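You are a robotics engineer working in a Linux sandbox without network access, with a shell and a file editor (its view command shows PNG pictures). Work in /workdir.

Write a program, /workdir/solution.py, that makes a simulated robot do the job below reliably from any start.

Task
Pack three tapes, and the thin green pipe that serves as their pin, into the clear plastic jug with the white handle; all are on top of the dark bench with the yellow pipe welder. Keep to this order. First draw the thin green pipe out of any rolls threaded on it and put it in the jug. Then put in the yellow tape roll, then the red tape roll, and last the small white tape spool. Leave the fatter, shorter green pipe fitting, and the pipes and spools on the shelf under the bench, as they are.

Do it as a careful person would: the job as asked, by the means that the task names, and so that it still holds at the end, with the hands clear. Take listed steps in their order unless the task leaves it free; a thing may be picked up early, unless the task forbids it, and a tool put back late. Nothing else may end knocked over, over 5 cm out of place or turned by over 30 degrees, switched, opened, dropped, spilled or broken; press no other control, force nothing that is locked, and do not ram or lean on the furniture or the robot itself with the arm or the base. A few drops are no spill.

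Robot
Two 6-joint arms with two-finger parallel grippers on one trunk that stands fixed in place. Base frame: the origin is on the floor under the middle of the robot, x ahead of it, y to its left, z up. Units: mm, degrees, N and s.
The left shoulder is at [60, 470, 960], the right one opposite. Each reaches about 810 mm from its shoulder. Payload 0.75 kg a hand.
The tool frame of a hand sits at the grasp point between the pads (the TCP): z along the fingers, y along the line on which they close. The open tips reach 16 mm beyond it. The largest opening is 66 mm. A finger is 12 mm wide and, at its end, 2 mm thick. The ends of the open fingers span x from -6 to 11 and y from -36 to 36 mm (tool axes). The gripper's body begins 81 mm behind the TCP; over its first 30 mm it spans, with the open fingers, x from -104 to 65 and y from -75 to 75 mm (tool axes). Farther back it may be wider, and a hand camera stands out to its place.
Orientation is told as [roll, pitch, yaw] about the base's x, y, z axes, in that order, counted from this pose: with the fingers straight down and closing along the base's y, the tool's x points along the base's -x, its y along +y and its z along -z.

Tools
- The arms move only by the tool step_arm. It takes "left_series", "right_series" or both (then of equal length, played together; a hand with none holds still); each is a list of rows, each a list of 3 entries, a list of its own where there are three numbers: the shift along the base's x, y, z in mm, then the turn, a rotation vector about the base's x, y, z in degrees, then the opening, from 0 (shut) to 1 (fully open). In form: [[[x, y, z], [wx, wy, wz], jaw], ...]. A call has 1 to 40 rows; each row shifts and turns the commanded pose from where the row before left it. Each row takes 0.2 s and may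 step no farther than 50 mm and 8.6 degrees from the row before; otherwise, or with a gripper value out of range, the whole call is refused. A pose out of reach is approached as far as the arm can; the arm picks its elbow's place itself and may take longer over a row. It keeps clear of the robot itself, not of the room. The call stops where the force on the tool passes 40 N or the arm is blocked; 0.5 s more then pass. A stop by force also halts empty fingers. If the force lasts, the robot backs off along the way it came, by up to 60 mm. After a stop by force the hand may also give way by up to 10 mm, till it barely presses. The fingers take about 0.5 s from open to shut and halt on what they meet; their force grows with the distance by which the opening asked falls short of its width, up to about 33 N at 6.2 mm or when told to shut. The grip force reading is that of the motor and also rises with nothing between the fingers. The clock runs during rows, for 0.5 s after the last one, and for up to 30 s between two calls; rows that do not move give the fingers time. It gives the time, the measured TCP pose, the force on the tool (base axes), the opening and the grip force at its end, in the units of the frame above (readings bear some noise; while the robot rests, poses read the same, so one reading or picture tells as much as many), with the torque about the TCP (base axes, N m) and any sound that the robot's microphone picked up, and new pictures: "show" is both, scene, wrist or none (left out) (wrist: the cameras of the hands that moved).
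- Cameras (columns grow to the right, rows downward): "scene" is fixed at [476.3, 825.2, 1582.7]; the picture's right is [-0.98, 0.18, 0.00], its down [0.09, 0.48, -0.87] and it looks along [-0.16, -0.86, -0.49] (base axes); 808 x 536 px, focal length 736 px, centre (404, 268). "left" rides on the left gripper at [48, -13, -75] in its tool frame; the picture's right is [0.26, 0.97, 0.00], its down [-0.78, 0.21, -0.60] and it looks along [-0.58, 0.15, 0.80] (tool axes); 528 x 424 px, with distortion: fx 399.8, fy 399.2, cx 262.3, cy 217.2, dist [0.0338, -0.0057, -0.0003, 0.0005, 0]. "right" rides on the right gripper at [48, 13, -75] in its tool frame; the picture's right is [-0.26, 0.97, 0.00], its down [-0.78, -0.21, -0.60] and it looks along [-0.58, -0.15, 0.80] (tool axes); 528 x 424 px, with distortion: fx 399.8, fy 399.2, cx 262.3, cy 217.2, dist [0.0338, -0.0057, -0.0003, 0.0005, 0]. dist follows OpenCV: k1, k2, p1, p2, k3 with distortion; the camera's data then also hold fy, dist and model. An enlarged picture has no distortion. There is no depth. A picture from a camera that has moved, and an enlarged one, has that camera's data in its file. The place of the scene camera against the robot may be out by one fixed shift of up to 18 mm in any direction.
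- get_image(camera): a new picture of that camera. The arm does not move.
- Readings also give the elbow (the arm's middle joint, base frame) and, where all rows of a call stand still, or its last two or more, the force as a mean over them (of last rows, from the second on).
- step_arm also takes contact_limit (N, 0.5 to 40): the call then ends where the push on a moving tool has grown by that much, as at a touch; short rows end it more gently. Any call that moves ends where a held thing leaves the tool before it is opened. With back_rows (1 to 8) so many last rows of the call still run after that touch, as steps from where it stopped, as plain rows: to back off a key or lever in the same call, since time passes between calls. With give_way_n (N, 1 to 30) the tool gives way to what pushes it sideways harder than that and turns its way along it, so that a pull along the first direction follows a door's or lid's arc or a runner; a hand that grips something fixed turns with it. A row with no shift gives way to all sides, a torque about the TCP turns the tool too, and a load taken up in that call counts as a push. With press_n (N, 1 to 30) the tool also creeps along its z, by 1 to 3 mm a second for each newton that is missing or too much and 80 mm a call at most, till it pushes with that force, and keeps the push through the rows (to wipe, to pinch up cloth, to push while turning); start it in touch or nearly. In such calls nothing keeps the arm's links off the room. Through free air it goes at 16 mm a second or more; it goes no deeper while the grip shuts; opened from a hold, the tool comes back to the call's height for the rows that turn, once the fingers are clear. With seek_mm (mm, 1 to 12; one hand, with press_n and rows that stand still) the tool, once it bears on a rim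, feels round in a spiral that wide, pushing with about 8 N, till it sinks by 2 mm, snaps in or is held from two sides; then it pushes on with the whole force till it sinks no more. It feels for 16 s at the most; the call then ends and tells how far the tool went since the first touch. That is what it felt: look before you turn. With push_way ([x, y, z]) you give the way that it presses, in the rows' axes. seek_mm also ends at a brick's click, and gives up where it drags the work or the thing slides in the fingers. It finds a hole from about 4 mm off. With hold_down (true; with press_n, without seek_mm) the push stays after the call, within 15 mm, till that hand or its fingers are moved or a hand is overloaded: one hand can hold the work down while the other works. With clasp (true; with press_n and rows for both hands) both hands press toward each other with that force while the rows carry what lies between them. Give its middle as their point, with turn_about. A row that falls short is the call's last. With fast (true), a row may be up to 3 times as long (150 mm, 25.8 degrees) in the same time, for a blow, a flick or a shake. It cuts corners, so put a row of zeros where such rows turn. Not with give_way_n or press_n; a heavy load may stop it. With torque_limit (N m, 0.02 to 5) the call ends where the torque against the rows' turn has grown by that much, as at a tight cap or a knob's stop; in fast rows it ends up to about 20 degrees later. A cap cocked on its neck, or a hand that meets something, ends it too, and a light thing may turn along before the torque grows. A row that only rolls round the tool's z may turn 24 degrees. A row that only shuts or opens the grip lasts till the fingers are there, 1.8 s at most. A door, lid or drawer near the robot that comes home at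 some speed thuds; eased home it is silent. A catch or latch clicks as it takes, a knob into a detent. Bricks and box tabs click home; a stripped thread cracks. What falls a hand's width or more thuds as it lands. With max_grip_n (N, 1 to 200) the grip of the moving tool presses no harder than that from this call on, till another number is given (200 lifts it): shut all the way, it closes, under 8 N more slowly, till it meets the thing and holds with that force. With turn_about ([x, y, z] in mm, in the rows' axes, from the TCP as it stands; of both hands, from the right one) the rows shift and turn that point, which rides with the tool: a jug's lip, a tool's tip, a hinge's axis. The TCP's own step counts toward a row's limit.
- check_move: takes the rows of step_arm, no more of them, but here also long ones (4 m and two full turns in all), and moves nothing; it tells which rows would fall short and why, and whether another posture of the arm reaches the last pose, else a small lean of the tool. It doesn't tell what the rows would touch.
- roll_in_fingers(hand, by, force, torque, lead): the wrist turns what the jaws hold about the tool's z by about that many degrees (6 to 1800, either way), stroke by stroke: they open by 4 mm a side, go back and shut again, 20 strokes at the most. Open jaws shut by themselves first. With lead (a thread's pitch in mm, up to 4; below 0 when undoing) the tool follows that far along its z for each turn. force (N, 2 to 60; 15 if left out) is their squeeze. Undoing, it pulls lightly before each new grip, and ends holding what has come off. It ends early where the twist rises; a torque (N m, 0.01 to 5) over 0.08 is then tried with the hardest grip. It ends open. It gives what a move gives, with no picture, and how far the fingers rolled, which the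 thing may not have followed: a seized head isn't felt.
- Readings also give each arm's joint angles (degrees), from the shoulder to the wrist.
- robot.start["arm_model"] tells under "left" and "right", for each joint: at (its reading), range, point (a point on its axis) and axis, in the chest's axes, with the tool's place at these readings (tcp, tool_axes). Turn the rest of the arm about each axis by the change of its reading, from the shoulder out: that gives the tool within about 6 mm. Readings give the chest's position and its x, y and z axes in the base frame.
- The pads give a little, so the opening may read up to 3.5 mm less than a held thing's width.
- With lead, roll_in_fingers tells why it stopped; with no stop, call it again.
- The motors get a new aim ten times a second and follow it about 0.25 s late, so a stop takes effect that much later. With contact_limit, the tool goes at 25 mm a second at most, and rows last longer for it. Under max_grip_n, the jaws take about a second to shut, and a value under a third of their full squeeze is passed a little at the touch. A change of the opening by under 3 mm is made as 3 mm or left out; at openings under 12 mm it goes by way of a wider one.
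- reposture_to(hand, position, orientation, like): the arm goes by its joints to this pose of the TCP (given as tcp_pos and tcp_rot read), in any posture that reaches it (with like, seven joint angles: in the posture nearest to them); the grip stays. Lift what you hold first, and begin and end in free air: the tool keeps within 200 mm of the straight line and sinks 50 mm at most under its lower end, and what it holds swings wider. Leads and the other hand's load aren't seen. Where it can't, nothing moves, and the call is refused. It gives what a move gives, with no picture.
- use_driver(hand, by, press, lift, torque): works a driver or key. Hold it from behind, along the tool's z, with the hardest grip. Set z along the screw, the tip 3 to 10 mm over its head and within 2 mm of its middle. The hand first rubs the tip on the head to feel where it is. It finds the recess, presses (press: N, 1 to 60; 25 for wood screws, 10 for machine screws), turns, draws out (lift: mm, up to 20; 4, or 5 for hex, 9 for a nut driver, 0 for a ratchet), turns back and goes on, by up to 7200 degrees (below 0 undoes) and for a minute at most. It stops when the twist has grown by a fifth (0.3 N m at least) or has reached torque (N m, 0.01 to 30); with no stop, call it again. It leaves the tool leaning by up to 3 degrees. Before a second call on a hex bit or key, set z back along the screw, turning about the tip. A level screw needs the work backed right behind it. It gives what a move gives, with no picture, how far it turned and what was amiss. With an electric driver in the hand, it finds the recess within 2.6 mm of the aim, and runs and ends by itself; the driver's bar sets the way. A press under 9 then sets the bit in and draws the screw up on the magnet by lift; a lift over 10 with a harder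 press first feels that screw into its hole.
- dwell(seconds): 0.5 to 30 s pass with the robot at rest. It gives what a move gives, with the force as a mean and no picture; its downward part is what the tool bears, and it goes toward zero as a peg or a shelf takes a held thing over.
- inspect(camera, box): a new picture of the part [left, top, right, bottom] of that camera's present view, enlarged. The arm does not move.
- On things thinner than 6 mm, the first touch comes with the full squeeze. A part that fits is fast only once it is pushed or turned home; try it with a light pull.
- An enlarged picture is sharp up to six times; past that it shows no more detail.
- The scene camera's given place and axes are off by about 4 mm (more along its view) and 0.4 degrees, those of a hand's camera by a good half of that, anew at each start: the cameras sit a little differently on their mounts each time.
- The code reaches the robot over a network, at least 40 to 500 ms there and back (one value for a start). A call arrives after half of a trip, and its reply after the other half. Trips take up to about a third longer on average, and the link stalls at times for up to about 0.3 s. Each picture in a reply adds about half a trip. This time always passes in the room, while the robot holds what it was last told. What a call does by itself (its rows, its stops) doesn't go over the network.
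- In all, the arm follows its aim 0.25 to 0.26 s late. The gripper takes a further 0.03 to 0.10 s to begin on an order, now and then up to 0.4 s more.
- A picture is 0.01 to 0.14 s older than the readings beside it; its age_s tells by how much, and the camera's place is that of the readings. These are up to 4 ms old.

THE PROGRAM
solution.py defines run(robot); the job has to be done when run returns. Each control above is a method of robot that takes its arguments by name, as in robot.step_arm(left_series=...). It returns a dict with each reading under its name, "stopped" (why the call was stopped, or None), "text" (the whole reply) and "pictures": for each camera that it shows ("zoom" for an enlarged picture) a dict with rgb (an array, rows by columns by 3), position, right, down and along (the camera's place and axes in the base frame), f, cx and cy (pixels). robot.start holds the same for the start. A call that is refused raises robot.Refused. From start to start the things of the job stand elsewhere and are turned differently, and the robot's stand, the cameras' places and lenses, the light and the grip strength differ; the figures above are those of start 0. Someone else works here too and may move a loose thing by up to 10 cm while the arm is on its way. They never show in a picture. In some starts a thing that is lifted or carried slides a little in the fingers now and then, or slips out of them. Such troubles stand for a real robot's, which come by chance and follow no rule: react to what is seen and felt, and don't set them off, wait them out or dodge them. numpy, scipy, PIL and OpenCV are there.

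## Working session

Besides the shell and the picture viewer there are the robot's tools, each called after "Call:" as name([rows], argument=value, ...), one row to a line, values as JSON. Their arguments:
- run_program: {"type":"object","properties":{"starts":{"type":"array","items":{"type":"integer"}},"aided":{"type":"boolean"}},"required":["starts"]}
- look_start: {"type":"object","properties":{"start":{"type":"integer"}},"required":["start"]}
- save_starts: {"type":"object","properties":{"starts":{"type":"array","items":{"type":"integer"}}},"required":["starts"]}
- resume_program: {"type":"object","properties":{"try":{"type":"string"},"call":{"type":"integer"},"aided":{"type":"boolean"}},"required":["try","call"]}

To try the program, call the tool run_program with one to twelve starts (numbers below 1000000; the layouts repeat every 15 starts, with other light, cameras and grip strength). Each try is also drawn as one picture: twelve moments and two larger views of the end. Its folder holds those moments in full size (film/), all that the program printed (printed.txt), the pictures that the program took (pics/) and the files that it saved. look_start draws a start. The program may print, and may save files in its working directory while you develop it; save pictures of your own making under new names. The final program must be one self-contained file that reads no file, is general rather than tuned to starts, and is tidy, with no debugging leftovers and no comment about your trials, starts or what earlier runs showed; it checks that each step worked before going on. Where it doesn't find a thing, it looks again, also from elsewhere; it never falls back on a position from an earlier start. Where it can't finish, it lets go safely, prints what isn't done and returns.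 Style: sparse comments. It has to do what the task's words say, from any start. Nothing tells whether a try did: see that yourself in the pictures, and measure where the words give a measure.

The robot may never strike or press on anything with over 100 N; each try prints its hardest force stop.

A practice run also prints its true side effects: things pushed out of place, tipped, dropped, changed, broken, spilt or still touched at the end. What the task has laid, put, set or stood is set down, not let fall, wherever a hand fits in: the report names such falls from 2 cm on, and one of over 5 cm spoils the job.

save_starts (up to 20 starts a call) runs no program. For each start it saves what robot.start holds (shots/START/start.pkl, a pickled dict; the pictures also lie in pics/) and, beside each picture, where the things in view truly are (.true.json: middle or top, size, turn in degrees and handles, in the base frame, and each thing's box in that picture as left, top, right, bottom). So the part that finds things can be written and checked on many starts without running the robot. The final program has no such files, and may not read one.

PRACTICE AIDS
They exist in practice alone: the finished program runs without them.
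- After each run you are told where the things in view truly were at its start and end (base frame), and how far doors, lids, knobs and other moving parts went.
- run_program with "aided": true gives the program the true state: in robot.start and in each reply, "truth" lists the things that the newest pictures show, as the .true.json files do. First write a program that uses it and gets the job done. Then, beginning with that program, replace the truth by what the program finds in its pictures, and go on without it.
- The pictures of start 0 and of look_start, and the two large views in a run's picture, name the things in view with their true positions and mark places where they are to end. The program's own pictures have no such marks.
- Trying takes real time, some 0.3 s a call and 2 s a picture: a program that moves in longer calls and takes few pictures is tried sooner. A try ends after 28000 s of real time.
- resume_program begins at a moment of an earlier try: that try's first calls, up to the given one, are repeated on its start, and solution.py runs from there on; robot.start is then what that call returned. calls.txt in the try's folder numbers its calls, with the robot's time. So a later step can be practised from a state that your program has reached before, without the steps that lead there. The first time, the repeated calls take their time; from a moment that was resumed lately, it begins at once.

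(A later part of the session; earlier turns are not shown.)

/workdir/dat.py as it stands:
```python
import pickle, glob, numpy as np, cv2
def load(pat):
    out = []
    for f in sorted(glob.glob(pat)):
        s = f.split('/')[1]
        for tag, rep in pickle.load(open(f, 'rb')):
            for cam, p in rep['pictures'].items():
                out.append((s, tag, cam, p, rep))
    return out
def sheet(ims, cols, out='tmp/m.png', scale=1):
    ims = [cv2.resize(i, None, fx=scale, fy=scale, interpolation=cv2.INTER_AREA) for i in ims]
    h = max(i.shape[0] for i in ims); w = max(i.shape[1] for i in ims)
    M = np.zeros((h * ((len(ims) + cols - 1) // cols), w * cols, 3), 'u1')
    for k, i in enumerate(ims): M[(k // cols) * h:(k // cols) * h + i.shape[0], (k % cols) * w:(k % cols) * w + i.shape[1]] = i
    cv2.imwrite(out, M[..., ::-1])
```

```bash
cd /workdir && cat src/e_arm.py src/f_plan.py
```

```text
def crowding(gap):
    return np.where(gap > 4, over(gap, 28, -10), np.inf)


class Arm:
    """Geometry and motion of one arm. Poses are true ones, as far as the pictures have told them."""

    UPPER, FORE, HAND, REACH = 305.9, 300.0, 199.7, 592.0
    # The lead in degrees that a command needs before each joint moves, and its stiffness in N mm a degree.
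    STICTION, STIFFNESS = np.array([0.15, 1.0, 0.6, 0, 0, 0]), 5000.0

    def __init__(self, world, side):
        sign = 1 if side == "left" else -1
        self.world, self.side, self.shoulder = world, side, np.array([60.0, 470 * sign, 960])
        self.boxes = np.sort(HAND * [1, -sign, 1], axis=1)
        self.body = np.vstack([box_points(box, step) for box, step in zip(self.boxes, (15, 15, 24, 28, 36))])
        self.jaw, self.load, self.slack, self.error = self.read("gripper_width"), {}, np.zeros(6), np.zeros(6)
        self.pressing = None

    def read(self, key):
        return np.array(self.world.reply[f"{self.side}_{key}"], float)

    def reading(self):
        return self.read("tcp_pos"), Rotation.from_euler("xyz", self.read("tcp_rot"), degrees=True).as_matrix() @ FINGERS_DOWN

    def corrected(self, p, R):
        return p + self.error[:3], rotation(self.error[3:]) @ R

    def pose(self):
        return self.corrected(*self.reading())

    def aloft(self):
        return self.pose()[0][2] > self.world.bench + 170

    def angles(self, p, R):
        """Waist, shoulder, elbow, forearm roll, wrist bend and hand roll for poses."""
        R = rotation(-self.error[3:]) @ R
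        wrist = p - self.error[:3] - self.HAND * R[..., 2] - self.shoulder
        elbow = np.arccos(np.clip((dot(wrist, wrist) - self.UPPER ** 2 - self.FORE ** 2) / (2 * self.UPPER * self.FORE), -1, 1))
        lean = angle_between(wrist, UP) - np.degrees(np.arctan2(np.sin(elbow), self.UPPER / self.FORE + np.cos(elbow)))
        waist, elbow = heading_of(wrist), np.degrees(elbow)
        M = np.swapaxes(euler(waist, lean + elbow, 0), -1, -2) @ R
        return np.stack([waist, lean, elbow, heading_of(M[..., 2]), angle_between(M[..., 2], UP), heading_of(M[..., 2, :] * [-1, 1, 1])], -1)

    def chain(self, q):
        """The elbow, the wrist, and the pose that would be read at joint angles."""
        waist, lean, bend, *hand = np.moveaxis(q, -1, 0)
        elbow = self.shoulder + self.UPPER * euler(waist, lean, 0)[..., 2]
        fore = euler(waist, lean + bend, 0)
        wrist, R = elbow + self.FORE * fore[..., 2], fore @ euler(*hand)
        return elbow, wrist, wrist + self.HAND * R[..., 2], R

    def jacobian(self):
        """The shift and turn of the tool for a degree of each joint."""
        p, R = self.chain(self.angles(*self.pose()) + np.eye(7, 6, -1) / 10)[2:]
        return 10 * np.hstack([p[1:] - p[0], turn_of(R[1:] @ R[0].T)]).T

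    def points(self, opening):
        """The load and the fingertips, then the rest of the hand, in tool axes."""
        fingers = [np.vstack([finger_points(opening, sign, heights, 3) for sign in (-1, 1)])
                   for heights in ([16, 6, -6, -20], [-33, -45, -55, -68])]
        load = [placed(SHAPES[name].points, *pose) for name, pose in self.load.items()]
        return np.vstack(load + fingers[:1]), np.vstack([fingers[1], self.body])

    def distance(self, points, p, R, opening):
        """From points to this hand at a pose."""
        q = (points - p) @ R
        gaps = [length(q - np.clip(q, *box)) for box in self.boxes]
        q[..., 1] = abs(q[..., 1]) - opening / 2
        return np.min(gaps + [length(q - np.clip(q, *box)) for box in FINGER_BOXES], 0)

    def whole_distance(self, points, pose=None):
        pose = pose or self.pose()
        elbow, wrist = self.chain(self.angles(*pose))[:2]
        along = np.clip((points - wrist) @ (elbow - wrist) / self.FORE ** 2, 0, 1)
        return np.minimum(self.distance(points, *pose, self.jaw), length(points - wrist - along[..., None] * (elbow - wrist)) - 40)

    def strain(self, p, R):
        """Grows toward the ends of the joints and toward a straight elbow or wrist."""
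        q = self.angles(p, R)
        lean, elbow, roll, bend, twist = q[:, 1], q[:, 2], abs(q[:, 3]), q[:, 4], abs(q[:, 5])
        cost = over(elbow, 52, -20) + over(lean, 66, 8) + over(bend, 28, -10) + over(bend, 105, 10) + (roll ** 2 + twist ** 2) / 100 ** 2
        able = (elbow > 25) & (elbow < 140) & (lean < 75) & (bend > 13) & (bend < 121) & (roll < 155) & (twist < 155)
        return np.where(able, cost, np.inf)

    def clearance(self, p, R, opening, brush=(), ignore=()):
        """The least gap at each pose. Fingertips and load may brush what is named in brush."""
        tips, rest = self.points(opening)
        elbow, wrist = self.chain(self.angles(p, R))[:2]
        forearm = wrist[:, None] + np.linspace(0, 1, 9)[:, None] * (elbow - wrist)[:, None]
        points = np.concatenate([placed(np.vstack([tips, rest]), p, R), forearm], 1)
        thickness = np.r_[np.zeros(len(tips) + len(rest)), np.full(9, 32)]
        gap = np.full(len(p), 60.0)
        for name, distance in self.world.obstacles(self):
            if name not in ignore:
                first = len(tips) if name in brush else 0
                gap = np.minimum(gap, (distance(points[:, first:]) - thickness[first:]).min(1))
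        return gap

    def rate(self, p, R, opening, brush=(), ignore=()):
        """The cost of each pose; infinite where it is out of reach or too close to something."""
        cost = self.strain(p, R)
        able = np.flatnonzero(np.isfinite(cost))
        for k in range(0, len(able), 200):
            part = able[k:k + 200]
            cost[part] += crowding(self.clearance(p[part], R[part], opening, brush, ignore))
        return cost

    def within_reach(self, p, R):
        """Leans the hand outward where the wrist would be too far from the shoulder."""
        span, way = length(p - self.shoulder), unit(p - self.shoulder)
        cosine = (span ** 2 + self.HAND ** 2 - self.REACH ** 2) / (2 * span * self.HAND)
        excess = np.maximum(angle_between(R[..., 2], way) - np.degrees(np.arccos(np.clip(cosine, -1, 1))), 0)
        return rotation(excess[..., None] * unit(np.cross(R[..., 2], way))) @ R

    def line(self, start, end, stride):
        """Joint angles along a straight line of the TCP."""
        (p0, R0), (p1, R1) = start, end
        turn = turn_of(R1 @ R0.T)
        s = np.linspace(0, 1, int(max(length(p1 - p0) / stride, length(turn) / 5)) + 2)[1:, None]
        p = p0 + s * (p1 - p0)
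        return self.angles(p, self.within_reach(p, rotation(s * turn) @ R0))

    def sweep(self, a, b, brush):
        """An even move of the joints, with its gaps and a cost that grows with length and closeness."""
        steps = np.hypot(length(np.diff(self.chain(np.linspace(a, b, 9))[2], axis=0)).sum() / 22, abs(b - a).max() / 9)
        q = np.linspace(a, b, int(steps) + 2)[1:]
        gap = self.clearance(*self.corrected(*self.chain(q)[2:]), self.jaw, brush)
        return q, gap, steps * (1 + over(gap, 50, -7).mean())

    def route(self, p, R, brush=()):
        """The best of the ways that leave the start, cross and come in to the goal."""
        ends, sides = (self.pose(), (p, R)), []
        least_gap = min(10, *(self.clearance(at[None], axes[None], self.jaw, brush)[0] for at, axes in ends)) - 3
        for order, (at, axes) in zip((1, -1), ends):
            up, back = grid([0, 40, 90, 150, 210], [0, 60, 130])
            stops = at + up[:, None] * UP + back[:, None] * unit((axes[:, 0] - axes[:, 2]) * [1, 1, 0])
            leaning = self.within_reach(stops, np.tile(axes, (len(stops), 1, 1)))
            able = (self.strain(stops, leaning) < 9) & (stops[:, 2] < self.world.bench + 360)
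            able[0] = True
            q = self.angles(stops[able], leaning[able])
            sides.append([(stop, self.sweep(*[q[0], stop][::order], brush)) for stop in q])
        best, least = None, np.inf
        for (a, first), (b, last) in sorted(itertools.product(*sides), key=lambda pair: pair[0][1][2] + pair[1][1][2]):
            if first[2] + last[2] + abs(b - a).max() / 9 < least:
                legs = [first, self.sweep(a, b, brush), last]
                cost = sum(leg[2] for leg in legs)
                if cost < least and min(leg[1].min() for leg in legs) > least_gap:
                    best, least = [leg for leg in legs if leg[2] > 0.1], cost
        if best is None:
            raise Setback(f"the {self.side} hand has no free way")
        return [np.concatenate([leg[k] for leg in best]) for k in (0, 1)] if best else ([], [])

    def rows(self, q):
        """Rows from the present joint angles through others, with a lead where a joint turns round."""
        q = np.vstack([self.angles(*self.pose()), q])
        slack, anchor = [self.slack], q[0]
        for now in q[1:]:
            moved = abs(now - anchor) > 0.15
            slack.append(np.where(moved, np.sign(now - anchor) * self.STICTION, slack[-1]))
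            anchor = np.where(moved, now, anchor)
        self.slack = slack[-1]
        p, R = self.chain(q + slack)[2:]
        return [row for step in zip(np.diff(p, axis=0), turn_of(R[1:] @ R[:-1].transpose(0, 2, 1))) for row in self.split(*step)]

    def split(self, shift=(0, 0, 0), turn=(0, 0, 0), count=1):
        count = max(count, int(max(length(shift) / 45, length(turn) / 8)) + 1)
        return [[[float(v) / count for v in shift], [float(v) / count for v in turn], float(np.clip(self.jaw / 66, 0, 1))]] * count

    def bear(self, force, anchor):
        """Adds a force on what the hand touches and takes back its drift from an anchor."""
        (now, axes), (levers, hinges) = self.pose(), np.split(self.jacobian().T, 2, 1)
        torque = np.degrees(levers @ force)
        slack = np.where(abs(torque) > 100 * length(force), np.sign(torque) * self.STICTION, self.slack)
        lead = torque / self.STIFFNESS + slack - self.slack
        step = np.array([lead @ levers + 0.6 * (anchor[0] - now) * [1, 1, 0], lead @ hinges + 0.4 * turn_of(anchor[1] @ axes.T)])
        steps, before, start = self.pressing or (0, self.slack, self.reading()[0])
        self.pressing, self.slack = (steps + step, before, start), slack
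        self.send(self.split(*step, 2))

    def relax(self):
        """Takes back the force that bear has built up, as far as the hand has not followed it."""
        if self.pressing:
            (shift, turn), self.slack, start = self.pressing
            self.pressing = None
            self.send(self.split(self.reading()[0] - start - shift, -turn, 3))

    def send(self, rows):
        for k in range(0, len(rows), 40):
            stopped = self.world.call("step_arm", **{self.side + "_series": rows[k:k + 40]})["stopped"]
            if stopped:
                self.slack, self.pressing = np.zeros(6), None
            if self.load and (self.read("gripper_width") < 6 or "left the tool" in str(stopped)):
                self.world.drop(self)
                raise Setback(f"the {self.side} hand lost what it held")
            if stopped:
                raise Setback(f"the {self.side} arm was stopped: {stopped}")

    def glide(self, p, R, stride=10):
        self.send(self.rows(self.line(self.pose(), (p, R), stride)))

    def settle(self, p, R, tolerance=2.5, tries=4):
        """The joints are soft and stick, so what is left over is commanded again."""
        for _ in range(tries):
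            now, axes = self.pose()
            if length(p - now) < tolerance and length(turn_of(R @ axes.T)) < 3:
                break
            self.glide(p, R)

    def travel(self, p, R, brush=(), jaw=None):
        """Goes in long calls through free air, and in short ones that correct each other close to things.
        Below the jug's rim it looks between them whether all still stands where it did."""
        self.jaw = jaw or self.jaw
        way, gap = self.route(p, R, brush)
        done, last = 0, self.angles(*self.pose())
        height = self.chain(np.vstack([last, *way]))[2][:, 2] - self.world.bench
        wary = (height[1:] < SHAPES["jug"].height + 25) & (np.diff(height) < 5) & (not self.load)
        while done < len(way):
            count = 1
            while (done + count < len(way) and count < (max(gap[done:done + count + 1].min(), 0) / 17) ** 2.5
                   and not (wary[done + count] and (count > 4 or not wary[done]))):
                count += 1
            if wary[done] and len(way) - done > 2:
                self.world.check(self)
            part = way[done:done + count]
            self.send(self.rows(part + np.linspace(1, 0, count + 1)[1:, None] * (self.angles(*self.pose()) - last)))
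            done, last = done + count, part[-1]
        self.settle(p, R, 6, 2)

    def shift(self, way, tolerance=8):
        p, R = self.pose()
        self.settle(p + way, self.within_reach(p + way, R), tolerance, 2)

    def withdraw(self):
        """Leaves whatever the hand is among, by the freest way up or back."""
        p, R = self.pose()
        ways = unit(np.array([[0.2], [0.7], [2], [20]]) * UP - R[:, 2])
        at = (p + np.arange(15, 76, 15)[:, None, None] * ways).reshape(-1, 3)
        gaps = self.clearance(at, np.tile(R, (len(at), 1, 1)), self.jaw).reshape(-1, len(ways))
        self.shift(60 * ways[np.minimum(gaps, 15).sum(0).argmax()], 15)

    def grip(self, opening):
        self.jaw = opening
        self.send(self.split(count=2))
class Poses:
    """Hand poses to choose from, with the opening they need and a cost for their own kind."""

    def __init__(self, p, R, opening, cost):
        self.p, self.R, self.opening, self.cost = p, R, opening, cost

    def rated(self, arm, brush, ignore=()):
        return self.cost + arm.rate(self.p, self.R, self.opening, brush, ignore)

    def rated_at(self, shifts, arm):
        """The costs if the thing stood elsewhere and the other arm were out of the way."""
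        p, R = (shifts[:, None] + self.p).reshape(-1, 3), np.tile(self.R, (len(shifts), 1, 1))
        return self.cost + arm.rate(p, R, self.opening, ("bench",), ORDER + ("arm",)).reshape(len(shifts), -1)


def upward(R):
    """Axes for a ring whose z points up rather than down and whose x runs downhill."""
    z = R[:, 2] * (1 if R[2, 2] >= 0 else -1)
    x = unit(np.cross(np.cross(UP, z), z)) if z[2] < 0.9999 else np.array([1.0, 0, 0])
    return np.stack([x, np.cross(z, x), z], -1)


def grasps(world, name):
    """The pipe is taken across near an end, a roll by its wall, the spool across, and either by its faces when on edge."""
    shape, (centre, axes) = SHAPES[name], world.pose[name]
    axes = upward(axes)
    middle, headings = (shape.radius + shape.hole) / 2, np.arange(0, 360, 15)
    if name == "pipe":
        lying = axes[2, 2] < 0.8
        heading, tilt, end, spin = grid(headings, [25, 35, 45, 60, 75, 90] if lying else [15, 25, 35, 45, 55, 65],
                                        [-1, 1] if lying else [1], [0, 180] if lying else [0])
        R = hand_axes(heading, np.where(end > 0, tilt, 180 - tilt), spin)
        at, opening, cost = end[:, None] * (shape.height / 2 - 13) * UP, 38, ((tilt - 42) / 24) ** 2
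    elif axes[2, 2] < 0.6:
        heading, spin = grid(headings, [-90, 90])
        R = hand_axes(heading, 90, spin)
        at, opening, cost = -(middle - 4) * level(heading), shape.height + 26, 0 * heading
    elif shape.radius > 29:
        heading, tilt, side = grid(headings, [0, 10, 20, 30, 40], [-1, 1])
        R = hand_axes(heading, tilt)
        at, opening, cost = side[:, None] * middle * R[:, :, 1] + (shape.height / 2 - 6.5) * UP, 38, over(tilt, 15, 14)
    else:
        heading, tilt = grid(headings, [0, 10, 20, 30, 40, 50])
        R = hand_axes(heading, tilt)
        at, opening, cost = np.zeros((len(R), 3)) + UP, 66, over(tilt, 15, 20)
    p, R = centre + (at - R @ [3.3, 0, 9]) @ axes.T, axes @ R
    tips = np.vstack([finger_points(opening, sign, [16]) for sign in (-1, 1)])
    low = np.maximum(world.bench + 2 - placed(tips, p, R)[..., 2].min(1), 0)
    for roll in set(ORDER[1:]) - world.lost if name == "pipe" else ():
        cost = cost + over(world.distance_to(roll)(p + R @ [3.3, 0, 9]), 22, -3)
    cost = cost + over(low, 1, 2) + over(angle_between(R[:, :, 2], -UP), 50, 12)
    return Poses(p + low[:, None] * UP, R, opening, np.where(low < 7, cost, np.inf))


def forks(world, name):
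    """The open fingertips lie on a roll, one on either side of the pipe."""
    heading, tilt = grid(np.arange(0, 360, 7.5), [58, 66, 74])
    R = hand_axes(heading, tilt)
    top = world.pose[name][0] + SHAPES[name].height / 2 * UP
    top[:2] = (2 * top[:2] + world.pose["pipe"][0][:2]) / 3
    return Poses(top - R @ [9, 0, 13], R, 46, over(tilt, 66, -14))


def teamwork(puller, holder, roll, shifts):
    """The cost of each fork pose together with each grasp of the pipe, for each shift of the stack."""
    world = puller.world
    fork, pull = forks(world, roll), grasps(world, "pipe")
    holding = fork.rated_at(shifts, holder)
    pulling = pull.rated_at(shifts, puller) + pull.rated_at(shifts + 50 * UP, puller) / 2
    pulling += over(length(world.pose["pipe"][0] + shifts - puller.shoulder), 600, 80)[:, None]
    able = np.flatnonzero(np.isfinite(pulling).any(0))
    tips, rest = puller.points(pull.opening)
    points, grace = placed(np.vstack([tips, rest]), pull.p[able], pull.R[able]), np.r_[[14] * len(tips), [-4] * len(rest)]
    together = np.full((len(fork.p), len(pull.p)), np.inf)
    for k in np.flatnonzero(np.isfinite(holding).any(0) & (len(able) > 0)):
        gaps = [holder.distance(points + lift * UP, fork.p[k], fork.R[k], fork.opening) + grace for lift in (0, 45, 90)]
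        together[k, able] = crowding(np.min(gaps, (0, 2)))
    return holding[:, :, None] + pulling[:, None] + together


def landings(world, name, hold, axes, places):
    """Hand poses that stand a held thing on the bench at one of some places, with its axes as given but for a turn."""
    place, angle = grid(np.arange(len(places)), np.arange(-180, 180, 15))
    R = rotation(angle[:, None] * UP) @ axes @ hold[1].T
    centre = places[place] * [1, 1, 0] + (world.bench + SHAPES[name].rest_height(axes)) * UP
    return Poses(centre - R @ hold[0], R, 20, (angle / 120) ** 2)


def erect(hold, axes):
    """Axes that stand the pipe on the end away from the hand."""
    top = axes[:, 2] * -np.sign(hold[0] @ hold[1][:, 2])
    return rotation(unit(np.cross(top, UP)) * angle_between(top, UP)) @ axes


def release(arm, name, hold, opening):
    """The pose that lets a held thing farthest down into the jug, and its cost. The pipe goes in aslant, so that
    it does not stay standing and catch a roll."""
    jug, shape = SHAPES["jug"], SHAPES[name]
    foot = arm.world.pose["jug"][0] - jug.height / 2 * UP
    heading, tilt, spin = grid(heading_of(foot - arm.shoulder) + np.arange(-40, 41, 20), np.arange(0, 81, 5),
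                               np.arange(-75, 76, 25) if name == "pipe" else [0])
    R = hand_axes(heading, tilt, spin)
    R = R[np.isfinite(arm.strain(np.tile(foot + 120 * UP - 25 * unit(foot - arm.shoulder), (len(R), 1)), R))]
    offsets = np.stack(grid(*[np.arange(-24, 25, 6.0)] * 2, [0]), -1)
    offsets = offsets[length(offsets) < 25]
    hand = np.vstack([finger_points(opening, sign, np.arange(16, -74, -8.0), 3) for sign in (-1, 1)] + [arm.body[arm.body[:, 2] > -135]])
    best = np.inf, None, None
    for axes in R:
        thing, parts = placed(shape.points, *hold) @ axes.T, hand @ axes.T
        p = offsets - axes @ hold[0] * [1, 1, 0]
        needs = [jug.lowest(length((p[:, None] + q)[..., :2]), margin) - q[:, 2] for q, margin in ((thing, 7), (parts, 9))]
        p[:, 2] = np.hstack(needs).max(1)
        inside = length((p[:, None] + thing)[..., :2]).max(1) < jug.radius - jug.wall - 9
        cost = (p[:, 2] + thing[:, 2].min() - jug.floor) / 25 + arm.strain(foot + p, np.tile(axes, (len(p), 1, 1)))
        if name == "pipe":
            axis = upward(axes @ hold[1])[:, 2]
            base, way = (offsets - shape.height / 2 * axis)[:, :2], unit(axis[:2])
            run = np.sqrt(np.maximum((base @ way) ** 2 + jug.foot ** 2 - dot(base, base), 0)) - base @ way
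            cost += over(run, 82, -8) + over(angle_between(axis, UP), 30, -5)
        cost = np.where(inside, cost + over(length(offsets), 0, 40), np.inf)
        if cost.min() < best[0]:
            best = cost.min(), foot + p[cost.argmin()], axes
    return best


def lookouts(arm, target, turn):
    """Poses from which the hand's camera sees a point between its open fingers."""
    swing, slope, away = grid(np.arange(-75, 76, 15), [15, 25, 35, 45, 55], [310, 370, 430, 500])
    heading = heading_of(target - arm.shoulder) + swing
    R = hand_axes(heading, slope - 31)
    ray = np.sin(np.radians(slope))[:, None] * level(heading) - np.cos(np.radians(slope))[:, None] * UP
    p = target - away[:, None] * ray - R @ [48, 0, -75]
    cost = ((swing - turn) / 25) ** 2 + ((slope - 42) / 15) ** 2 + ((away - 370) / 60) ** 2
    return Poses(p, R, 66, cost + over(p[:, 2], arm.world.bench + 280, 20) + over(p[:, 2], arm.world.bench + 200, -25))


def path_into_jug(arm, name, hold, opening):
    """The pose over the jug's rim and the one at which a held thing is let go."""
    _, p, R = release(arm, name, hold, opening)
    if p is None:
        raise Setback(f"the {arm.side} hand cannot reach into the jug")
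    tips = np.vstack([placed(SHAPES[name].points, *hold), arm.points(opening)[0]])
    lowest = tips[(tips @ R[2]).argmin()]
    lift = max(arm.world.bench + SHAPES["jug"].height + 25 - (p + R @ lowest)[2], 0) * UP
    axes = arm.within_reach(p + lift, R)
    return (p + lift + (R - axes) @ lowest, axes), (p, R)
```

```bash
cd /workdir && cat src/g_job.py; cat src/z_dev.py | head -80; cat build.sh
```

```text
class Job:
    def __init__(self, robot):
        self.world = World(robot)
        self.arms = list(self.world.arms.values())
        self.setbacks, self.chance, self.taken = 0, np.random.default_rng(0), None

    def at(self, name):
        return self.world.pose[name][0]

    def threaded(self):
        """The rolls on the pipe, from the top one down."""
        p, R = self.world.pose["pipe"]
        offsets = {name: (self.at(name) - p) @ R for name in ORDER[1:] if name in self.world.pose}
        names = [name for name, q in offsets.items() if length(q[:2]) < 18 and abs(q[2]) < 60]
        return sorted(names, key=lambda name: -self.at(name)[2])

    def best(self, arm, poses, brush=(), ignore=()):
        """The cheapest pose. After setbacks the choice is varied, so that the same one is not made again."""
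        cost = poses.rated(arm, brush, ignore) + 0.7 * min(self.setbacks, 4) * self.chance.random(len(poses.p))
        if not np.isfinite(cost.min()):
            raise Setback(f"the {arm.side} hand finds no pose that is free and within reach")
        return poses.p[cost.argmin()], poses.R[cost.argmin()]

    def watch(self, arm, target, turn=0, claims=()):
        """Brings a hand's camera to bear on a point, clear of the poses that the other hand is to take."""
        other, poses = self.world.other(arm), lookouts(arm, target, turn)
        points = placed(np.vstack(arm.points(66)), poses.p, poses.R)
        for pose in claims:
            poses.cost += crowding(other.whole_distance(points, pose).min(1) - 25)
        p, R = self.best(arm, poses)
        if length(p - arm.pose()[0]) > 25 or arm.jaw < 66:
            arm.travel(p, R, jaw=66)

    def make_room(self, arm, claims, target):
        raised = [(p + 90 * UP, arm.within_reach(p + 90 * UP, R)) for p, R in claims if p[2] < self.world.bench + 130]
        self.watch(self.world.other(arm), target, 0, claims + raised)

    def haunts(self, name):
        """Where to look for a thing, and how far to swing the view round."""
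        known = self.world.pose.get(name)
        if known:
            yield known[0], 0
        hint = self.world.hint(name)
        if hint is not None:
            yield hint, 0
        for turn in (40, -40) if known else ():
            yield known[0], turn
        for turn, y in itertools.product((0, 35), (-120, 100, -330, 300)):
            yield np.array([430, y, self.world.bench + 40]), turn

    def glance(self, arm, name, target, turn):
        with contextlib.suppress(Setback):
            self.watch(arm, target, turn)
        wanted = [name] + [other for other in ("fitting", "pipe") if other in self.world.lost]
        return name in self.world.look(arm, **dict.fromkeys(wanted, (target, 230)))

    def find(self, name):
        free = [arm for arm in self.arms if not arm.load]
        for target, turn in self.haunts(name):
            arms = sorted(free, key=lambda arm: length(target - arm.shoulder))
            for arm in arms[:2 if name in self.world.pose else 1]:
                if self.glance(arm, name, target, turn):
                    for swing in (turn + 25, turn - 25):
                        if name in self.world.lost:
                            self.glance(arm, name, self.at(name), swing)
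                    if name not in self.world.lost:
                        return
        raise Unfinished(f"the {name} one is nowhere to be seen")

    def approach(self, arm, name, choices, ignore=()):
        """Brings the hand to one of the poses at a thing, in a straight line and by the hand's own camera."""
        world, brush = self.world, ("bench",) + ORDER
        for _ in range(4):
            poses, planned = choices(), self.at(name)
            p, R = self.best(arm, poses, brush, ignore)
            backs = unit(np.array([[0.3], [0.8], [2], [9]]) * UP - R[:, 2])
            views = Poses(p + 52 * backs, np.tile(R, (4, 1, 1)), poses.opening, np.arange(4.0) / 2)
            back = (self.best(arm, views, brush, ignore)[0] - p) / 52
            arm.travel(p + 52 * back, R, jaw=poses.opening)
            if world.other(arm).aloft():
                world.check(arm)
            if name not in world.look(arm, **{name: (planned, 135)}):
                world.lost.add(name)
                raise Setback(f"the {name} one is not where it was seen")
            offset, planned = p - planned, self.at(name)
            if length(planned + offset - p) < 14:
                arm.settle(planned + offset + 24 * back, R, 2.5, 3)
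                world.look(arm)
                if name not in world.lost and length(self.at(name) - planned) < 8:
                    p = self.at(name) + offset
                    arm.glide(p + 11 * back, R, 6)
                    arm.settle(p, R, 2, 2)
                    return
                arm.shift(40 * back)
        raise Setback(f"the {name} one does not stay where it was seen")

    def pick(self, arm, name, choices, ignore=()):
        self.approach(arm, name, choices, ignore)
        arm.grip(0)
        self.world.touch([name], 4, 3)
        if arm.read("gripper_width") < 8:
            raise Setback(f"the fingers missed the {name} one")
        arm.load, self.taken = {name: held(*arm.pose(), self.world.pose[name])}, self.world.pose[name][1]

    def let_go(self, arm, opening):
        for name, hold in arm.load.items():
            self.world.place(name, carried(*arm.pose(), hold), 6, 5)
        arm.load = {}
        arm.grip(opening)

    def arrangement(self):
        """Chooses the pulling arm, and where the stack is to stand so that both hands can work on it."""
        world, here, top = self.world, self.at("pipe"), self.threaded()[0]
        costs = [teamwork(arm, world.other(arm), top, np.zeros((1, 3))).min() for arm in self.arms]
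        if min(costs) < 6:
            return self.arms[np.argmin(costs)], np.zeros(3)
        shifts = np.vstack([np.zeros(3), world.spots(here) - here])
        gaps = world.distance_to("jug")(here + np.linspace(0, 1, 12)[:, None, None] * shifts)
        effort = 2.0 * shifts.any(1) + length(shifts) / 200 + 3 * (gaps.min(0) < min(45, gaps[0, 0] - 1)) + over(gaps[-1], 80, -20)
        costs = np.array([effort + teamwork(arm, world.other(arm), top, shifts).min((1, 2)) for arm in self.arms])
        if not np.isfinite(costs.min()):
            raise Setback("there is no place where both hands reach the pipe")
        arm, shift = np.unravel_index(costs.argmin(), costs.shape)
        return self.arms[arm], shifts[shift]

    def set_down(self, arm, places):
        """Stands what a hand holds on the best of some places."""
        world, name = self.world, next(iter(arm.load))
        for height in (22, 8):
            world.look(arm)
            hold = arm.load[name]
            axes = erect(hold, arm.pose()[1] @ hold[1]) if len(arm.load) > 1 else self.taken
            p, R = self.best(arm, landings(world, name, hold, axes, places), ("bench",))
            arm.travel(p + height * UP, R, ("bench",))
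            places = carried(p, R, hold)[0][None]
        arm.settle(p - 2 * UP, R, 2.5, 2)
        self.let_go(arm, min(arm.read("gripper_width") + 22, 66))
        arm.shift(45 * UP)
        world.look(arm)

    def move_stack(self, places):
        """Carries the pipe with its rolls to another place on the bench and stands it up there."""
        world, rolls, unseen = self.world, self.threaded(), ORDER + ("arm",)

        def ends(p, R):
            hold = held(p, R, world.pose["pipe"])
            return landings(world, "pipe", hold, erect(hold, world.pose["pipe"][1]), places)

        def choices(arm):
            poses = grasps(world, "pipe")
            likely = np.argsort(poses.rated(arm, ("bench",) + ORDER, ("arm",)))[:20]
            there = np.full(len(poses.p), np.inf)
            there[likely] = [ends(poses.p[k], poses.R[k]).rated(arm, ("bench",), unseen).min() for k in likely]
            poses.cost = poses.cost + there
            return poses

        arm = min(self.arms, key=lambda arm: choices(arm).rated(arm, ("bench",) + ORDER, ("arm",)).min())
        grasp = self.best(arm, choices(arm), ("bench",) + ORDER, ("arm",))
        end = self.best(arm, ends(*grasp), ("bench",), unseen)
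        self.make_room(arm, [grasp, end], self.at("jug"))
        self.pick(arm, "pipe", lambda: choices(arm))
        arm.load.update({name: held(*arm.pose(), world.pose[name]) for name in rolls})
        arm.shift(18 * UP, 4)
        self.set_down(arm, places)

    def draw_pipe(self, puller, holder):
        """One hand holds the rolls down while the other pulls."""
        world, top, here = self.world, self.threaded()[0], np.zeros((1, 3))

        def fork_choices():
            poses = forks(world, top)
            poses.cost = teamwork(puller, holder, top, here)[0].min(1)
            return poses

        def pull_choices():
            poses, costs = grasps(world, "pipe"), teamwork(puller, holder, top, here)[0]
            poses.cost = costs[angle_between(forks(world, top).R[:, :, 2], holder.pose()[1][:, 2]).argmin()]
            return poses

        self.make_room(holder, [self.best(holder, fork_choices(), ("bench",) + ORDER, ("arm",))], (self.at("pipe") + self.at("jug")) / 2)
        self.approach(holder, top, fork_choices)
        rest = holder.pose()
        holder.bear(-8 * UP, rest)
        self.pick(puller, "pipe", pull_choices, ("arm",))
        start, rolls = puller.pose(), self.threaded()
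        try:
            self.pull(puller, holder, rest)
        except Setback:
            with contextlib.suppress(Setback):
                holder.relax()
                puller.relax()
                if puller.load:
                    puller.settle(*start, 4, 2)
            self.let_go(puller, 38)
            world.touch(rolls, 6, 5)
            raise
        puller.shift(unit((start[0] - rest[0] - 60 * start[1][:, 2]) * [1, 1, 0]) * 60 + 15 * UP, 15)
        holder.relax()
        holder.shift(25 * UP)
        holder.shift(-30 * rest[1][:, 2])
        world.touch(rolls, 4, 3)
        world.look(holder)

    def pull(self, puller, holder, rest):
        """Both forces grow in steps, so that the rolls stay flat on the bench until the pipe comes free."""
        (start, axes), level_of_rolls = puller.pose(), holder.pose()[0][2]

        def risen():
            if abs(holder.pose()[0][2] - level_of_rolls) > 12:
                raise Setback("the rolls did not stay down")
            return puller.pose()[0][2] - start[2]

        for more_hold, more_pull in ((8, 8), (0, 4), (5, 4), (0, 4), (5, 4), (0, 4), (4, 4), (0, 4), (0, 4)):
            if more_hold and length(holder.read("wrist_force")) < 35:
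                holder.bear(-more_hold * UP, rest)
            puller.bear(more_pull * UP, (start, axes))
            if risen() > 21:
                break
        for lift in (30, 52, 80):
            if risen() < lift - 8:
                puller.glide(start + lift * UP, axes, 8)
            if risen() < lift - 22:
                raise Setback("the pipe did not come free")
        puller.pressing = None

    def put_in_jug(self, arm, name):
        world, opening = self.world, min(float(arm.read("gripper_width")) + 10, 66)
        watcher = world.other(arm)
        for _ in range(4):
            world.look(arm)
            planned, hold = self.at("jug"), arm.load[name]
            above, inside = path_into_jug(arm, name, hold, opening)
            self.make_room(arm, [above, inside], planned)
            arm.travel(*above)
            seen = world.look(watcher, jug=(planned, 135)) + world.look(arm)
            if "jug" not in seen or "jug" in world.lost:
                self.find("jug")
            slid = length(placed(SHAPES[name].points, *hold) - placed(SHAPES[name].points, *arm.load[name])).max()
            if length(self.at("jug") - planned) < 12 and slid < 12:
                break
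        else:
            raise Setback("the jug does not stay where it was seen")
        (top, axes), (p, R), moved = above, inside, self.at("jug") - planned
        arm.settle(top + moved, axes, 3, 2)
        count = int(length(p - top) / 38) + 1
        for s in np.arange(1, count + 1) / count:
            arm.glide(top + moved + s * (p - top), rotation(s * turn_of(R @ axes.T)) @ axes, 13)
        arm.settle(p + moved, R, 4, 1)
        self.let_go(arm, opening)
        world.lost.add(name)
        arm.send(arm.split(count=2))
        arm.shift(35 * UP, 15)
        arm.shift(max(top[2] - arm.pose()[0][2], 25) * UP, 15)

    def confirm(self, arm, name):
        """A thing that was let go in the jug counts as packed unless it is seen outside."""
        world, watcher, jug = self.world, self.world.other(arm), self.at("jug")
        if name not in world.look(watcher, **{name: (jug, 50)}):
            self.watch(arm, jug)
            for eye, radius in ((arm, 50), (arm, 200), (watcher, 200)):
                if name in world.lost:
                    world.look(eye, **{name: (jug, radius)})
        return name in world.lost or world.in_jug(name)

    def packer(self, name):
        hold = np.array([0, 23.5, 12]), np.eye(3)
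        return min(self.arms, key=lambda arm: grasps(self.world, name).rated_at(np.zeros((1, 3)), arm).min()
                   + 2 * release(arm, "yellow", hold, 24)[0])

    def fetch(self, name):
        """Ends with the thing in a hand, and returns that arm."""
        world = self.world
        if name == "pipe" and self.threaded():
            if abs(world.pose["pipe"][1][2, 2]) < 0.97:
                self.move_stack(self.free_spots(self.at("pipe"))[:6])
            arm, shift = self.arrangement()
            if shift.any():
                self.move_stack(self.at("pipe") + shift[None])
                arm = self.arrangement()[0]
            self.draw_pipe(arm, world.other(arm))
            return arm
        arm = self.packer(name)
        grasp = self.best(arm, grasps(world, name), ("bench",) + ORDER, ("arm",))
        claims = [grasp]
        with contextlib.suppress(Setback):
            claims += path_into_jug(arm, name, held(*grasp, world.pose[name]), 24)
        self.make_room(arm, claims, self.at("jug"))
        self.pick(arm, name, lambda: grasps(world, name))
        arm.shift(30 * UP)
        return arm

    def free_spots(self, near):
        """Places on the bench away from the jug, the nearest to a point first."""
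        spots = self.world.spots(near)
        spots = spots[self.world.distance_to("jug")(spots) > 55]
        return spots[np.argsort(length(spots - near))]

    def recover(self, keep):
        """Eases off, puts down what cannot be taken on to the jug, and takes the hands away from the things."""
        world = self.world
        for arm in sorted(self.arms, key=lambda arm: -arm.pose()[0][2]):
            with contextlib.suppress(Setback):
                arm.relax()
                if arm.load:
                    name, hold = next(iter(arm.load.items()))
                    if not keep or len(arm.load) > 1 or release(arm, name, hold, 24)[1] is None:
                        self.set_down(arm, self.free_spots(self.at("jug") * [1, 0, 1])[:20])
                elif not arm.aloft():
                    arm.grip(max(arm.jaw, 38))
                    arm.withdraw()

    def pack(self, name):
        world = self.world
        for self.setbacks in range(9):
            try:
                arm = next((arm for arm in self.arms if arm.load), None)
                for thing in ("jug", name) + ORDER[1:2] * (name == "pipe"):
                    if thing in world.loose() and (thing in world.lost or self.setbacks and not arm):
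                        self.find(thing)
                if not arm and world.in_jug(name):
                    return
                arm = arm or self.fetch(name)
                if len(arm.load) > 1:
                    raise Setback("the rolls are still on the pipe")
                self.put_in_jug(arm, name)
                if self.confirm(arm, name):
                    return
            except Setback:
                self.recover(True)
        raise Unfinished(f"the {name} one could not be got into the jug")

    def run(self):
        try:
            self.find("yellow")
            for name in ORDER:
                self.pack(name)
                self.world.packed.append(name)
        except Unfinished as reason:
            self.recover(False)
            print(f"Not packed: {', '.join(ORDER[len(self.world.packed):])} ({reason}).")


def run(robot):
    Job(robot).run()
#!/bin/bash
cd /workdir
python3 - "$@" <<'P'
import sys,glob
files=sorted(glob.glob('src/[a-z]_*.py'))
if 'stub' in sys.argv: files=sorted([f for f in files if '/d_' not in f]+['stub/d_world.py'],key=lambda f:f.split('/')[1])
text='\n\n\n'.join(open(f).read().strip('\n') for f in files)+'\n'
if 'final' not in sys.argv: text+=open('z_dev.py').read()
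open('solution.py','w').write(text)
compile(text,'solution.py','exec')
Pcat: src/z_dev.py: No such file or directory
```

```bash
cd /workdir && cat z_dev.py; cat ed.py sm.py lg.py rv.py; ls runs | tail -12; ls runs/014_start31
```

```text
import pickle as _pk, time as _tm, traceback as _tb
_LOG = open("log.txt", "w")
_CALLS = []; _LOOKS = {}
np.set_printoptions(precision=1, suppress=True, linewidth=200)
def log(*a):
    print(*a, file=_LOG, flush=True)
def _short(rep):
    out = []
    for t in rep.get("truth", []):
        k = {"short water pipe": "P", "plastic jug": "J", "insulating tape": "T", "thread tape": "W"}.get(t["name"])
        if k: out.append("%s%d,%d,%d/%d" % (k, *t["centre"], t.get("tilt", 0)))
    return " ".join(out)
_call = World.call
def _logged_call(self, tool, **o):
    rep = _call(self, tool, **o)
    keep = {k: v for k, v in rep.items() if k != "pictures"}
    keep["pictures"] = {c: {k: v for k, v in p.items() if k != "rgb"} for c, p in rep.get("pictures", {}).items()}
    _CALLS.append((tool, o, keep, dict(self.pose), {s: dict(a.load) for s, a in self.arms.items()}))
    n = len(_CALLS)
    if tool == "step_arm":
        for s in ("left", "right"):
            if s + "_series" in o:
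                rows = o[s + "_series"]
                log("   ", n, s[0], rep["time_s"], len(rows), np.sum([r[0] for r in rows], 0), "->", np.array(rep[s + "_tcp_pos"]), np.array(rep[s + "_tcp_rot"]), "F", np.array(rep[s + "_wrist_force"]).round(), "w", rep[s + "_gripper_width"], rep["stopped"] or "", *[l[:200] for l in rep["text"].split("\n") if "out of reach" in l])
    else:
        log("   ", n, tool, o, _short(rep))
    return rep
World.call = _logged_call
def _fmt(x):
    if isinstance(x, Arm): return x.side
    if isinstance(x, np.ndarray) and x.shape == (3, 3): return "R(%d,%d)" % (heading_of(x[:, 2] - 0.05 * x[:, 0]), angle_between(x[:, 2], -UP))
    if isinstance(x, (tuple, list)): return "(" + " ".join(_fmt(y) for y in x) + ")"
    if callable(x): return x.__name__
    return str(x)
def _wrap(cls, name, result=False):
    f = getattr(cls, name, None)
    if f is None: return
    def g(self, *a, **k):
        log(name, *([self.side] if cls is Arm else []), *[_fmt(x) for x in a], *[f"{x}={_fmt(y)}" for x, y in k.items()])
        try:
            r = f(self, *a, **k)
        except Setback as e:
            log("SETBACK in", name, e); raise
        if result: log(" =>", name, _fmt(r))
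        return r
    setattr(cls, name, g)
for _n in ("watch", "pick", "move_stack", "draw_pipe", "put_in_jug", "let_go", "find", "pack", "recover", "set_down", "pull"): _wrap(Job, _n)
for _n in ("approach", "arrangement", "packer", "in_jug"): _wrap(Job, _n, True)
for _n in ("travel", "settle", "bear", "withdraw"): _wrap(Arm, _n)
_wrap(World, "check"); _wrap(Job, "make_room"); _wrap(Job, "confirm", True); _wrap(World, "hint", True)
_look, _fit = World.look, View.fit
def _logged_look(self, arm, **w):
    state = _pk.loads(_pk.dumps((self.belief.state, self.belief.spread, self.pose, self.lost, self.resting, self.packed, self.back, w, {s: (a.load, a.jaw, a.error) for s, a in self.arms.items()})))
    _LOOKS[len(_CALLS) + 1] = state
    seen = _look(self, arm, **w)
    tilt = lambda R: angle_between(R[:, 2] * np.sign(R[2, 2]), UP)
    log("     saw", *["%s%d,%d,%d/%d%s" % (n[0], *self.pose[n][0], tilt(self.pose[n][1]), "" if n in self.resting else "*") for n in seen], "lost", "".join(sorted(n[0] for n in self.lost)), "b%.0f" % self.bench, "err", arm.error, *["%s%s/%d" % (n[0], h[0], angle_between(h[1][:, 2] * np.sign(h[1][2, 2]), UP)) for n, h in arm.load.items()])
    return seen
World.look = _logged_look
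_run = run
def run(robot):
    t0 = _tm.process_time()
    s = robot.start
    _CALLS.append(None); _CALLS.pop()
    try:
        _run(robot)
    except Exception:
        log(_tb.format_exc()); print(_tb.format_exc()[-300:])
    finally:
        keep = {k: v for k, v in s.items() if k != "pictures"}
        keep["pictures"] = {c: {k: v for k, v in p.items() if k != "rgb"} for c, p in s.get("pictures", {}).items()}
        _pk.dump([("start", {}, keep, {}, {})] + _CALLS, open("calls.pkl", "wb"))
        _pk.dump(_LOOKS, open("looks.pkl", "wb"))
        log("cpu", round(_tm.process_time() - t0), "calls", len(_CALLS))
def sub(f,a,b):
    f=f if '/' in f or f.endswith('.py') else __import__('glob').glob(f'src/{f}_*.py')[0]
    t=open(f).read(); assert t.count(a)==1,(f,t.count(a),a); open(f,'w').write(t.replace(a,b))
def cut(f,a,b,new):
    """replaces from the start of a up to (not including) b"""
    f=f if '/' in f or f.endswith('.py') else __import__('glob').glob(f'src/{f}_*.py')[0]
    t=open(f).read(); assert t.count(a)==1,(f,t.count(a),a); i=t.index(a); j=t.index(b,i+1) if b else len(t); open(f,'w').write(t[:i]+new+t[j:])
# one summary per run: setbacks, moved things, pull, end state, jug match
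import sys,glob,re,pickle,numpy as np
for f in sorted(glob.glob(f'runs/{sys.argv[1]}*/log.txt')):
    L=open(f).read().split('\n'); n=0; out=[]; last=''; pulls=0; inpull=False
    for l in L:
        m=re.match(r'\s+(\d+) ',l)
        if m: n=int(m[1])
        if l.startswith('SETBACK') and not last.startswith('SETBACK'): out.append(f'\n    [{n}] '+l[11:130])
        if l.startswith('Traceback'): out.append('\n    CRASH '+' '.join(L[-5:-2])[-300:])
        if l.startswith(('find','move_stack')): out.append(f"{l[:l.index('[')-1] if '[' in l else l}@{n}")
        if l.startswith('pull'): inpull=True; pulls=0
        if inpull and l.startswith('bear') and '-0. -0.' not in l: pulls+=1
        if inpull and l.startswith(('settle','SETBACK')): inpull=False; out.append(f'pull{pulls}')
        if l.startswith(' => packer'): out.append(l.split()[-1][0].upper())
        if l.startswith('confirm'): conf=l.split()[-1][0]; ok=False
        if l.startswith('     saw') and 'conf' in dir() and re.search(rf' {conf}\d',l.split('lost')[0]): ok=True
        if l.startswith(' => confirm'): out.append(conf+('+' if ok else '?')+('' if 'True' in l else 'OUT'))
        last=l
    print(f.split('/')[1][4:],' '.join(out),L[-2])
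import sys,re
# compact log: lg.py run [from] [to] ; with -q only headings, looks and stops
a=[x for x in sys.argv[1:] if x!='-q']; q='-q' in sys.argv; n=0
lo,hi=int(a[1]) if len(a)>1 else 0,int(a[2]) if len(a)>2 else 9999; last=''
for l in open(f'runs/{a[0]}/log.txt'):
    l=l.rstrip(); m=re.match(r'\s+(\d+) ',l)
    if m: n=int(m[1])
    if not lo<=n<=hi: continue
    if l.startswith(('settle','bear',' => approach','hint','watch','check')): continue
    if 'get_image' in l:
        t=l.split('} ')[-1].split(); l=f"{n} {l.split(chr(39))[3][0]} "+' '.join(x for x in t if x not in last); last=t
        print(l,end=''); 
        if ' s ' in l: print()
        continue
    if l.startswith('     saw'): print(' |',l[9:].split(' err')[0],l.split(']',1)[1] if ']' in l else ''); continue
    if m and q and re.search(r'w [\d.]+ $',l+' '): continue
    if q and l.startswith(('travel','make_room','approach')): continue
    print(re.sub(r'\s+',' ',re.sub(r'(\d)\.\d*',r'\1',l) if not m else re.sub(r'\[ *','[',l))[:170])
# re-runs recorded looks from their state and draws the fits: rv.py run call call ...
from rp import *
import pickle
from dat import sheet
def restore(run,k,P=None):
    P=P or pictures(run); _,cam,pic,rep,loads,pose=[x for x in P if x[0]==k][0]
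    f=Fake(rep); f.rep,f.pic=rep,pic; w=World(f); wanted={}
    if os.path.exists(run+'/looks.pkl'):
        L=pickle.load(open(run+'/looks.pkl','rb'))
        if k in L:
            w.belief.state,w.belief.spread,pose,w.lost,w.resting,w.packed,w.back,wanted,arms=L[k]; w.pose.update(pose)
            for s,a in w.arms.items(): a.load,a.jaw,a.error=arms[s]
    return w,cam,wanted,rec.truth(rep)
def draw(im,v,shape,p,R,col):
    q,_,span,_=v.outline(shape,p[None],R[None],4)
    for u in v.project(q[0][span[0]>0]).round().astype(int): cv2.circle(im,tuple(map(int,np.clip(u,-5,2000))),0,col)
def show(w,cam,wanted,T,quiet=False):
    fits=[]; fit=View.fit
    def g(v,shape,p,R,*a):
        s=fit(v,shape,p,R,*a); n=[k for k in SHAPES if SHAPES[k] is shape][0]; fits.append((n,s,v.eye,v.axes)); w.v=v; return s
    View.fit=g; seen=w.look(w.arms[cam],**wanted); View.fit=fit
    v=w.v if fits else w.view(w.arms[cam]); im=(255*(v.rgb/255)**.7*(.6+.4*v.open[...,None])).astype('u1')
    for n in seen: draw(im,v,SHAPES[n],*(carried(*w.arms[cam].pose(),w.arms[cam].load[n]) if n in w.arms[cam].load else w.pose[n]),(0,255,255))
    for n,s,eye,axes in fits:
        if s.shown>.1:
            if n not in seen and s.match>.3: v.eye,v.axes=eye,axes; draw(im,v,SHAPES[n],s.p,s.R,(255,0,255))
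            if not quiet: print('  ',n,s.p,'tilt %.0f match %.2f shown %.2f'%(angle_between(s.R[:,2],UP),s.match,s.shown))
    print('seen',seen,'lost',w.lost); return im
if __name__=='__main__':
    ims=[]
    for a in sys.argv[1:]:
        if not a.isdigit(): run='runs/'+a; P=pictures(run); continue
        w,cam,wanted,T=restore(run,int(a),P); print(a,cam,wanted)
        if os.environ.get('WANT'): wanted={n:(T[n][0],200) for n in os.environ['WANT'].split()}
        ims.append(show(w,cam,wanted,T,os.environ.get('Q')))
    sheet(ims,min(len(ims),2 if len(ims)==4 else 3))
013_start21
013_start4
013_start5
013_start8
014_start30
014_start31
014_start32
014_start33
014_start37
014_start38
014_start39
014_start43
calls.pkl
calls.txt
film
film.png
log.txt
looks.pkl
pics
printed.txt
solution.py
```

```bash
cd /workdir && python3 lg.py 014_start32 0 30 | cut -c1-220 | head -70
```

```text
find yellow
1 s P439,-140,915/0 J436,54,935/0 T440,-140,904/0 T440,-140,885/0 W438,-140,868/0
 => hint [ 432 -142 917]
travel right [ 284 -272 1117] R(41,14) jaw=66
 2 r 2.9 8 [-18. -85.5 -77.5] -> [281.9 -274.7 1118.7] [0.6 -13.4 41.2] F [8. 8. 9.] w 66.0
3 r  | y443,-159,894/2* p454,-148,915/25* r443,-160,877/0* lost fjw b860 
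pack pipe
find jug
4 s 
 => hint [446 42 948]
travel left [ 314 188 1148] R(-47,14) jaw=66
 5 l 9.4 15 [16. -285.4 -47.7] -> [315.2 187.6 1143.9] [-0.1 -13.2 -47.6] F [-7. 7. -6.] w 66.0
6 l  | y441,-154,897/0* p444,-160,932/83* j449,36,930/0 lost frwy b856 
find yellow
7 r  | p455,-141,915/25* y442,-153,897/1* r442,-154,879/0* w439,-154,862/0 lost f b855 
packer pipe
 => packer left
make_room left (([ 436 -149 961] R(-51,52)) ([ 453 38 1132] R(-47,33)) ([463 27 982 ] R(-48,25))) [449 36 930 ]
travel right [ 280 -183 1127] R(52,24) jaw=66
 8 r 15.7 5 [4.2 97.2 5.7] -> [283.2 -183.8 1124.8] [-0.4 -22.8 53. ] F [-6. -10. -9.] w 66.0
pick left pipe <lambda>
approach left pipe <lambda> ()
travel left [ 414 -123 1000] R(-51,52) jaw=38
 9 l 19.0 12 [102.4 -215.7 -67.6] -> [417.3 -27.7 1071.2] [20.4 -37.1 -74.3] F [-11. 18. -6.] w 38.0
 10 l 20.7 5 [3.9 -90.4 -27.2] -> [421.9 -118.1 1041. ] [35.3 -44.3 -93.5] F [-11. 22. -5.] w 38.0
 11 l 21.8 2 [-1.6 2.7 -45.5] -> [422.1 -118.3 1002.8] [35.9 -43.8 -94.1] F [2. -4. 6.] w 38.0
 12 l 22.9 1 [8.8 -0.4 15.1] -> [427. -119.3 1011.2] [35.1 -45.1 -94.2] F [-8. 16. -2.] w 38.0
13 r  | j455,32,929/0 y439,-151,899/0 p447,-146,923/23* lost frwy b854 
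14 l  | p445,-189,928/50* lost frwy b854 
travel left [ 386 -139 992] R(-34,60) jaw=38
 15 l 26.6 5 [-22.7 79.1 77.2] -> [407.9 -46.1 1072.6] [34.5 -44.4 -93.8] F [10. -20. 3.] w 38.0
 16 l 31.3 20 [-10.3 -55. -47.5] -> [397.1 -92.2 1041.2] [56.4 22.8 -137.5] F [-8. 20. -2.] w 38.0
17 r  | p452,-144,918/22* y439,-151,900/0 r439,-151,881/0 lost fw b855 
SETBACK in check the pipe one has been moved
SETBACK in travel the pipe one has been moved
SETBACK in approach the pipe one has been moved
SETBACK in pick the pipe one has been moved
recover True
find jug
travel left [ 323 178 1130] R(-47,14) jaw=66
 18 l 35.9 14 [6.9 185.1 105.2] -> [405.1 83.6 1132.8] [49.2 2.1 -117. ] F [0. -1. -8.] w 66.0
 19 l 40.2 18 [-73.4 101.1 1.4] -> [333.1 186. 1141.9] [-2. -14.9 -43.9] F [1. -2. -9.] w 66.0
 20 l 41.1 1 [-8.7 -2.3 -14. ] -> [325.6 184.8 1133.7] [-1.2 -14.4 -44.1] F [12. -12. 10.] w 66.0
21 l  | j454,33,929/0 y439,-150,900/0 lost fw b855 
find pipe
travel right [ 300 -270 1118] R(39,14) jaw=66
 22 r 43.4 5 [16.6 -100.3 -5.7] -> [303.3 -276.1 1120.3] [-1.4 -14.4 40. ] F [9. 9. 7.] w 66.0
23 r  | y439,-150,900/0 p449,-144,919/22* r439,-151,881/0 w438,-151,863/0 f485,-309,933/1* lost  b855 
find yellow
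24 r  | y439,-150,900/0 p448,-144,920/22* r439,-151,881/0 w438,-151,863/0 f484,-309,933/2* lost  b855 
packer pipe
 => packer left
make_room left (([ 430 -147 966] R(-62,52)) ([ 456 37 1133] R(-47,34)) ([468 24 982] R(-47,25))) [455 33 930]
travel right [ 283 -185 1127] R(51,24) jaw=66
 25 r 47.5 5 [-11.6 93.5 2.1] -> [287.9 -190.9 1121.4] [-1. -21.7 51.9] F [-6. -10. -7.] w 66.0
pick left pipe <lambda>
approach left pipe <lambda> ()
travel left [ 404 -120 1002] R(-49,57) jaw=38
 26 l 51.8 17 [69.3 -267.5 -93. ] -> [389.8 -74.3 1040.9] [35. -51. -86.7] F [-7. 17. -2.] w 38.0
 27 l 52.7 1 [6.6 -15.7 -4.1] -> [396.8 -91.7 1037.6] [35.4 -51.9 -87.4] F [-8. 18. -3.] w 38.0
 28 l 53.8 2 [10.3 -24. -29.7] -> [407.7 -116. 1008.5] [35.3 -51.6 -86.8] F [-8. 21. -2.] w 38.0
 29 l 54.6 1 [7.9 4.6 26.2] -> [414.8 -114.9 1011.1] [33.2 -52.3 -86.4] F [-3. 4. -5.] w 38.0
30 r  | y439,-150,900/0 p449,-143,919/21* r439,-151,881/0 w437,-151,863/0 lost  b855 
```

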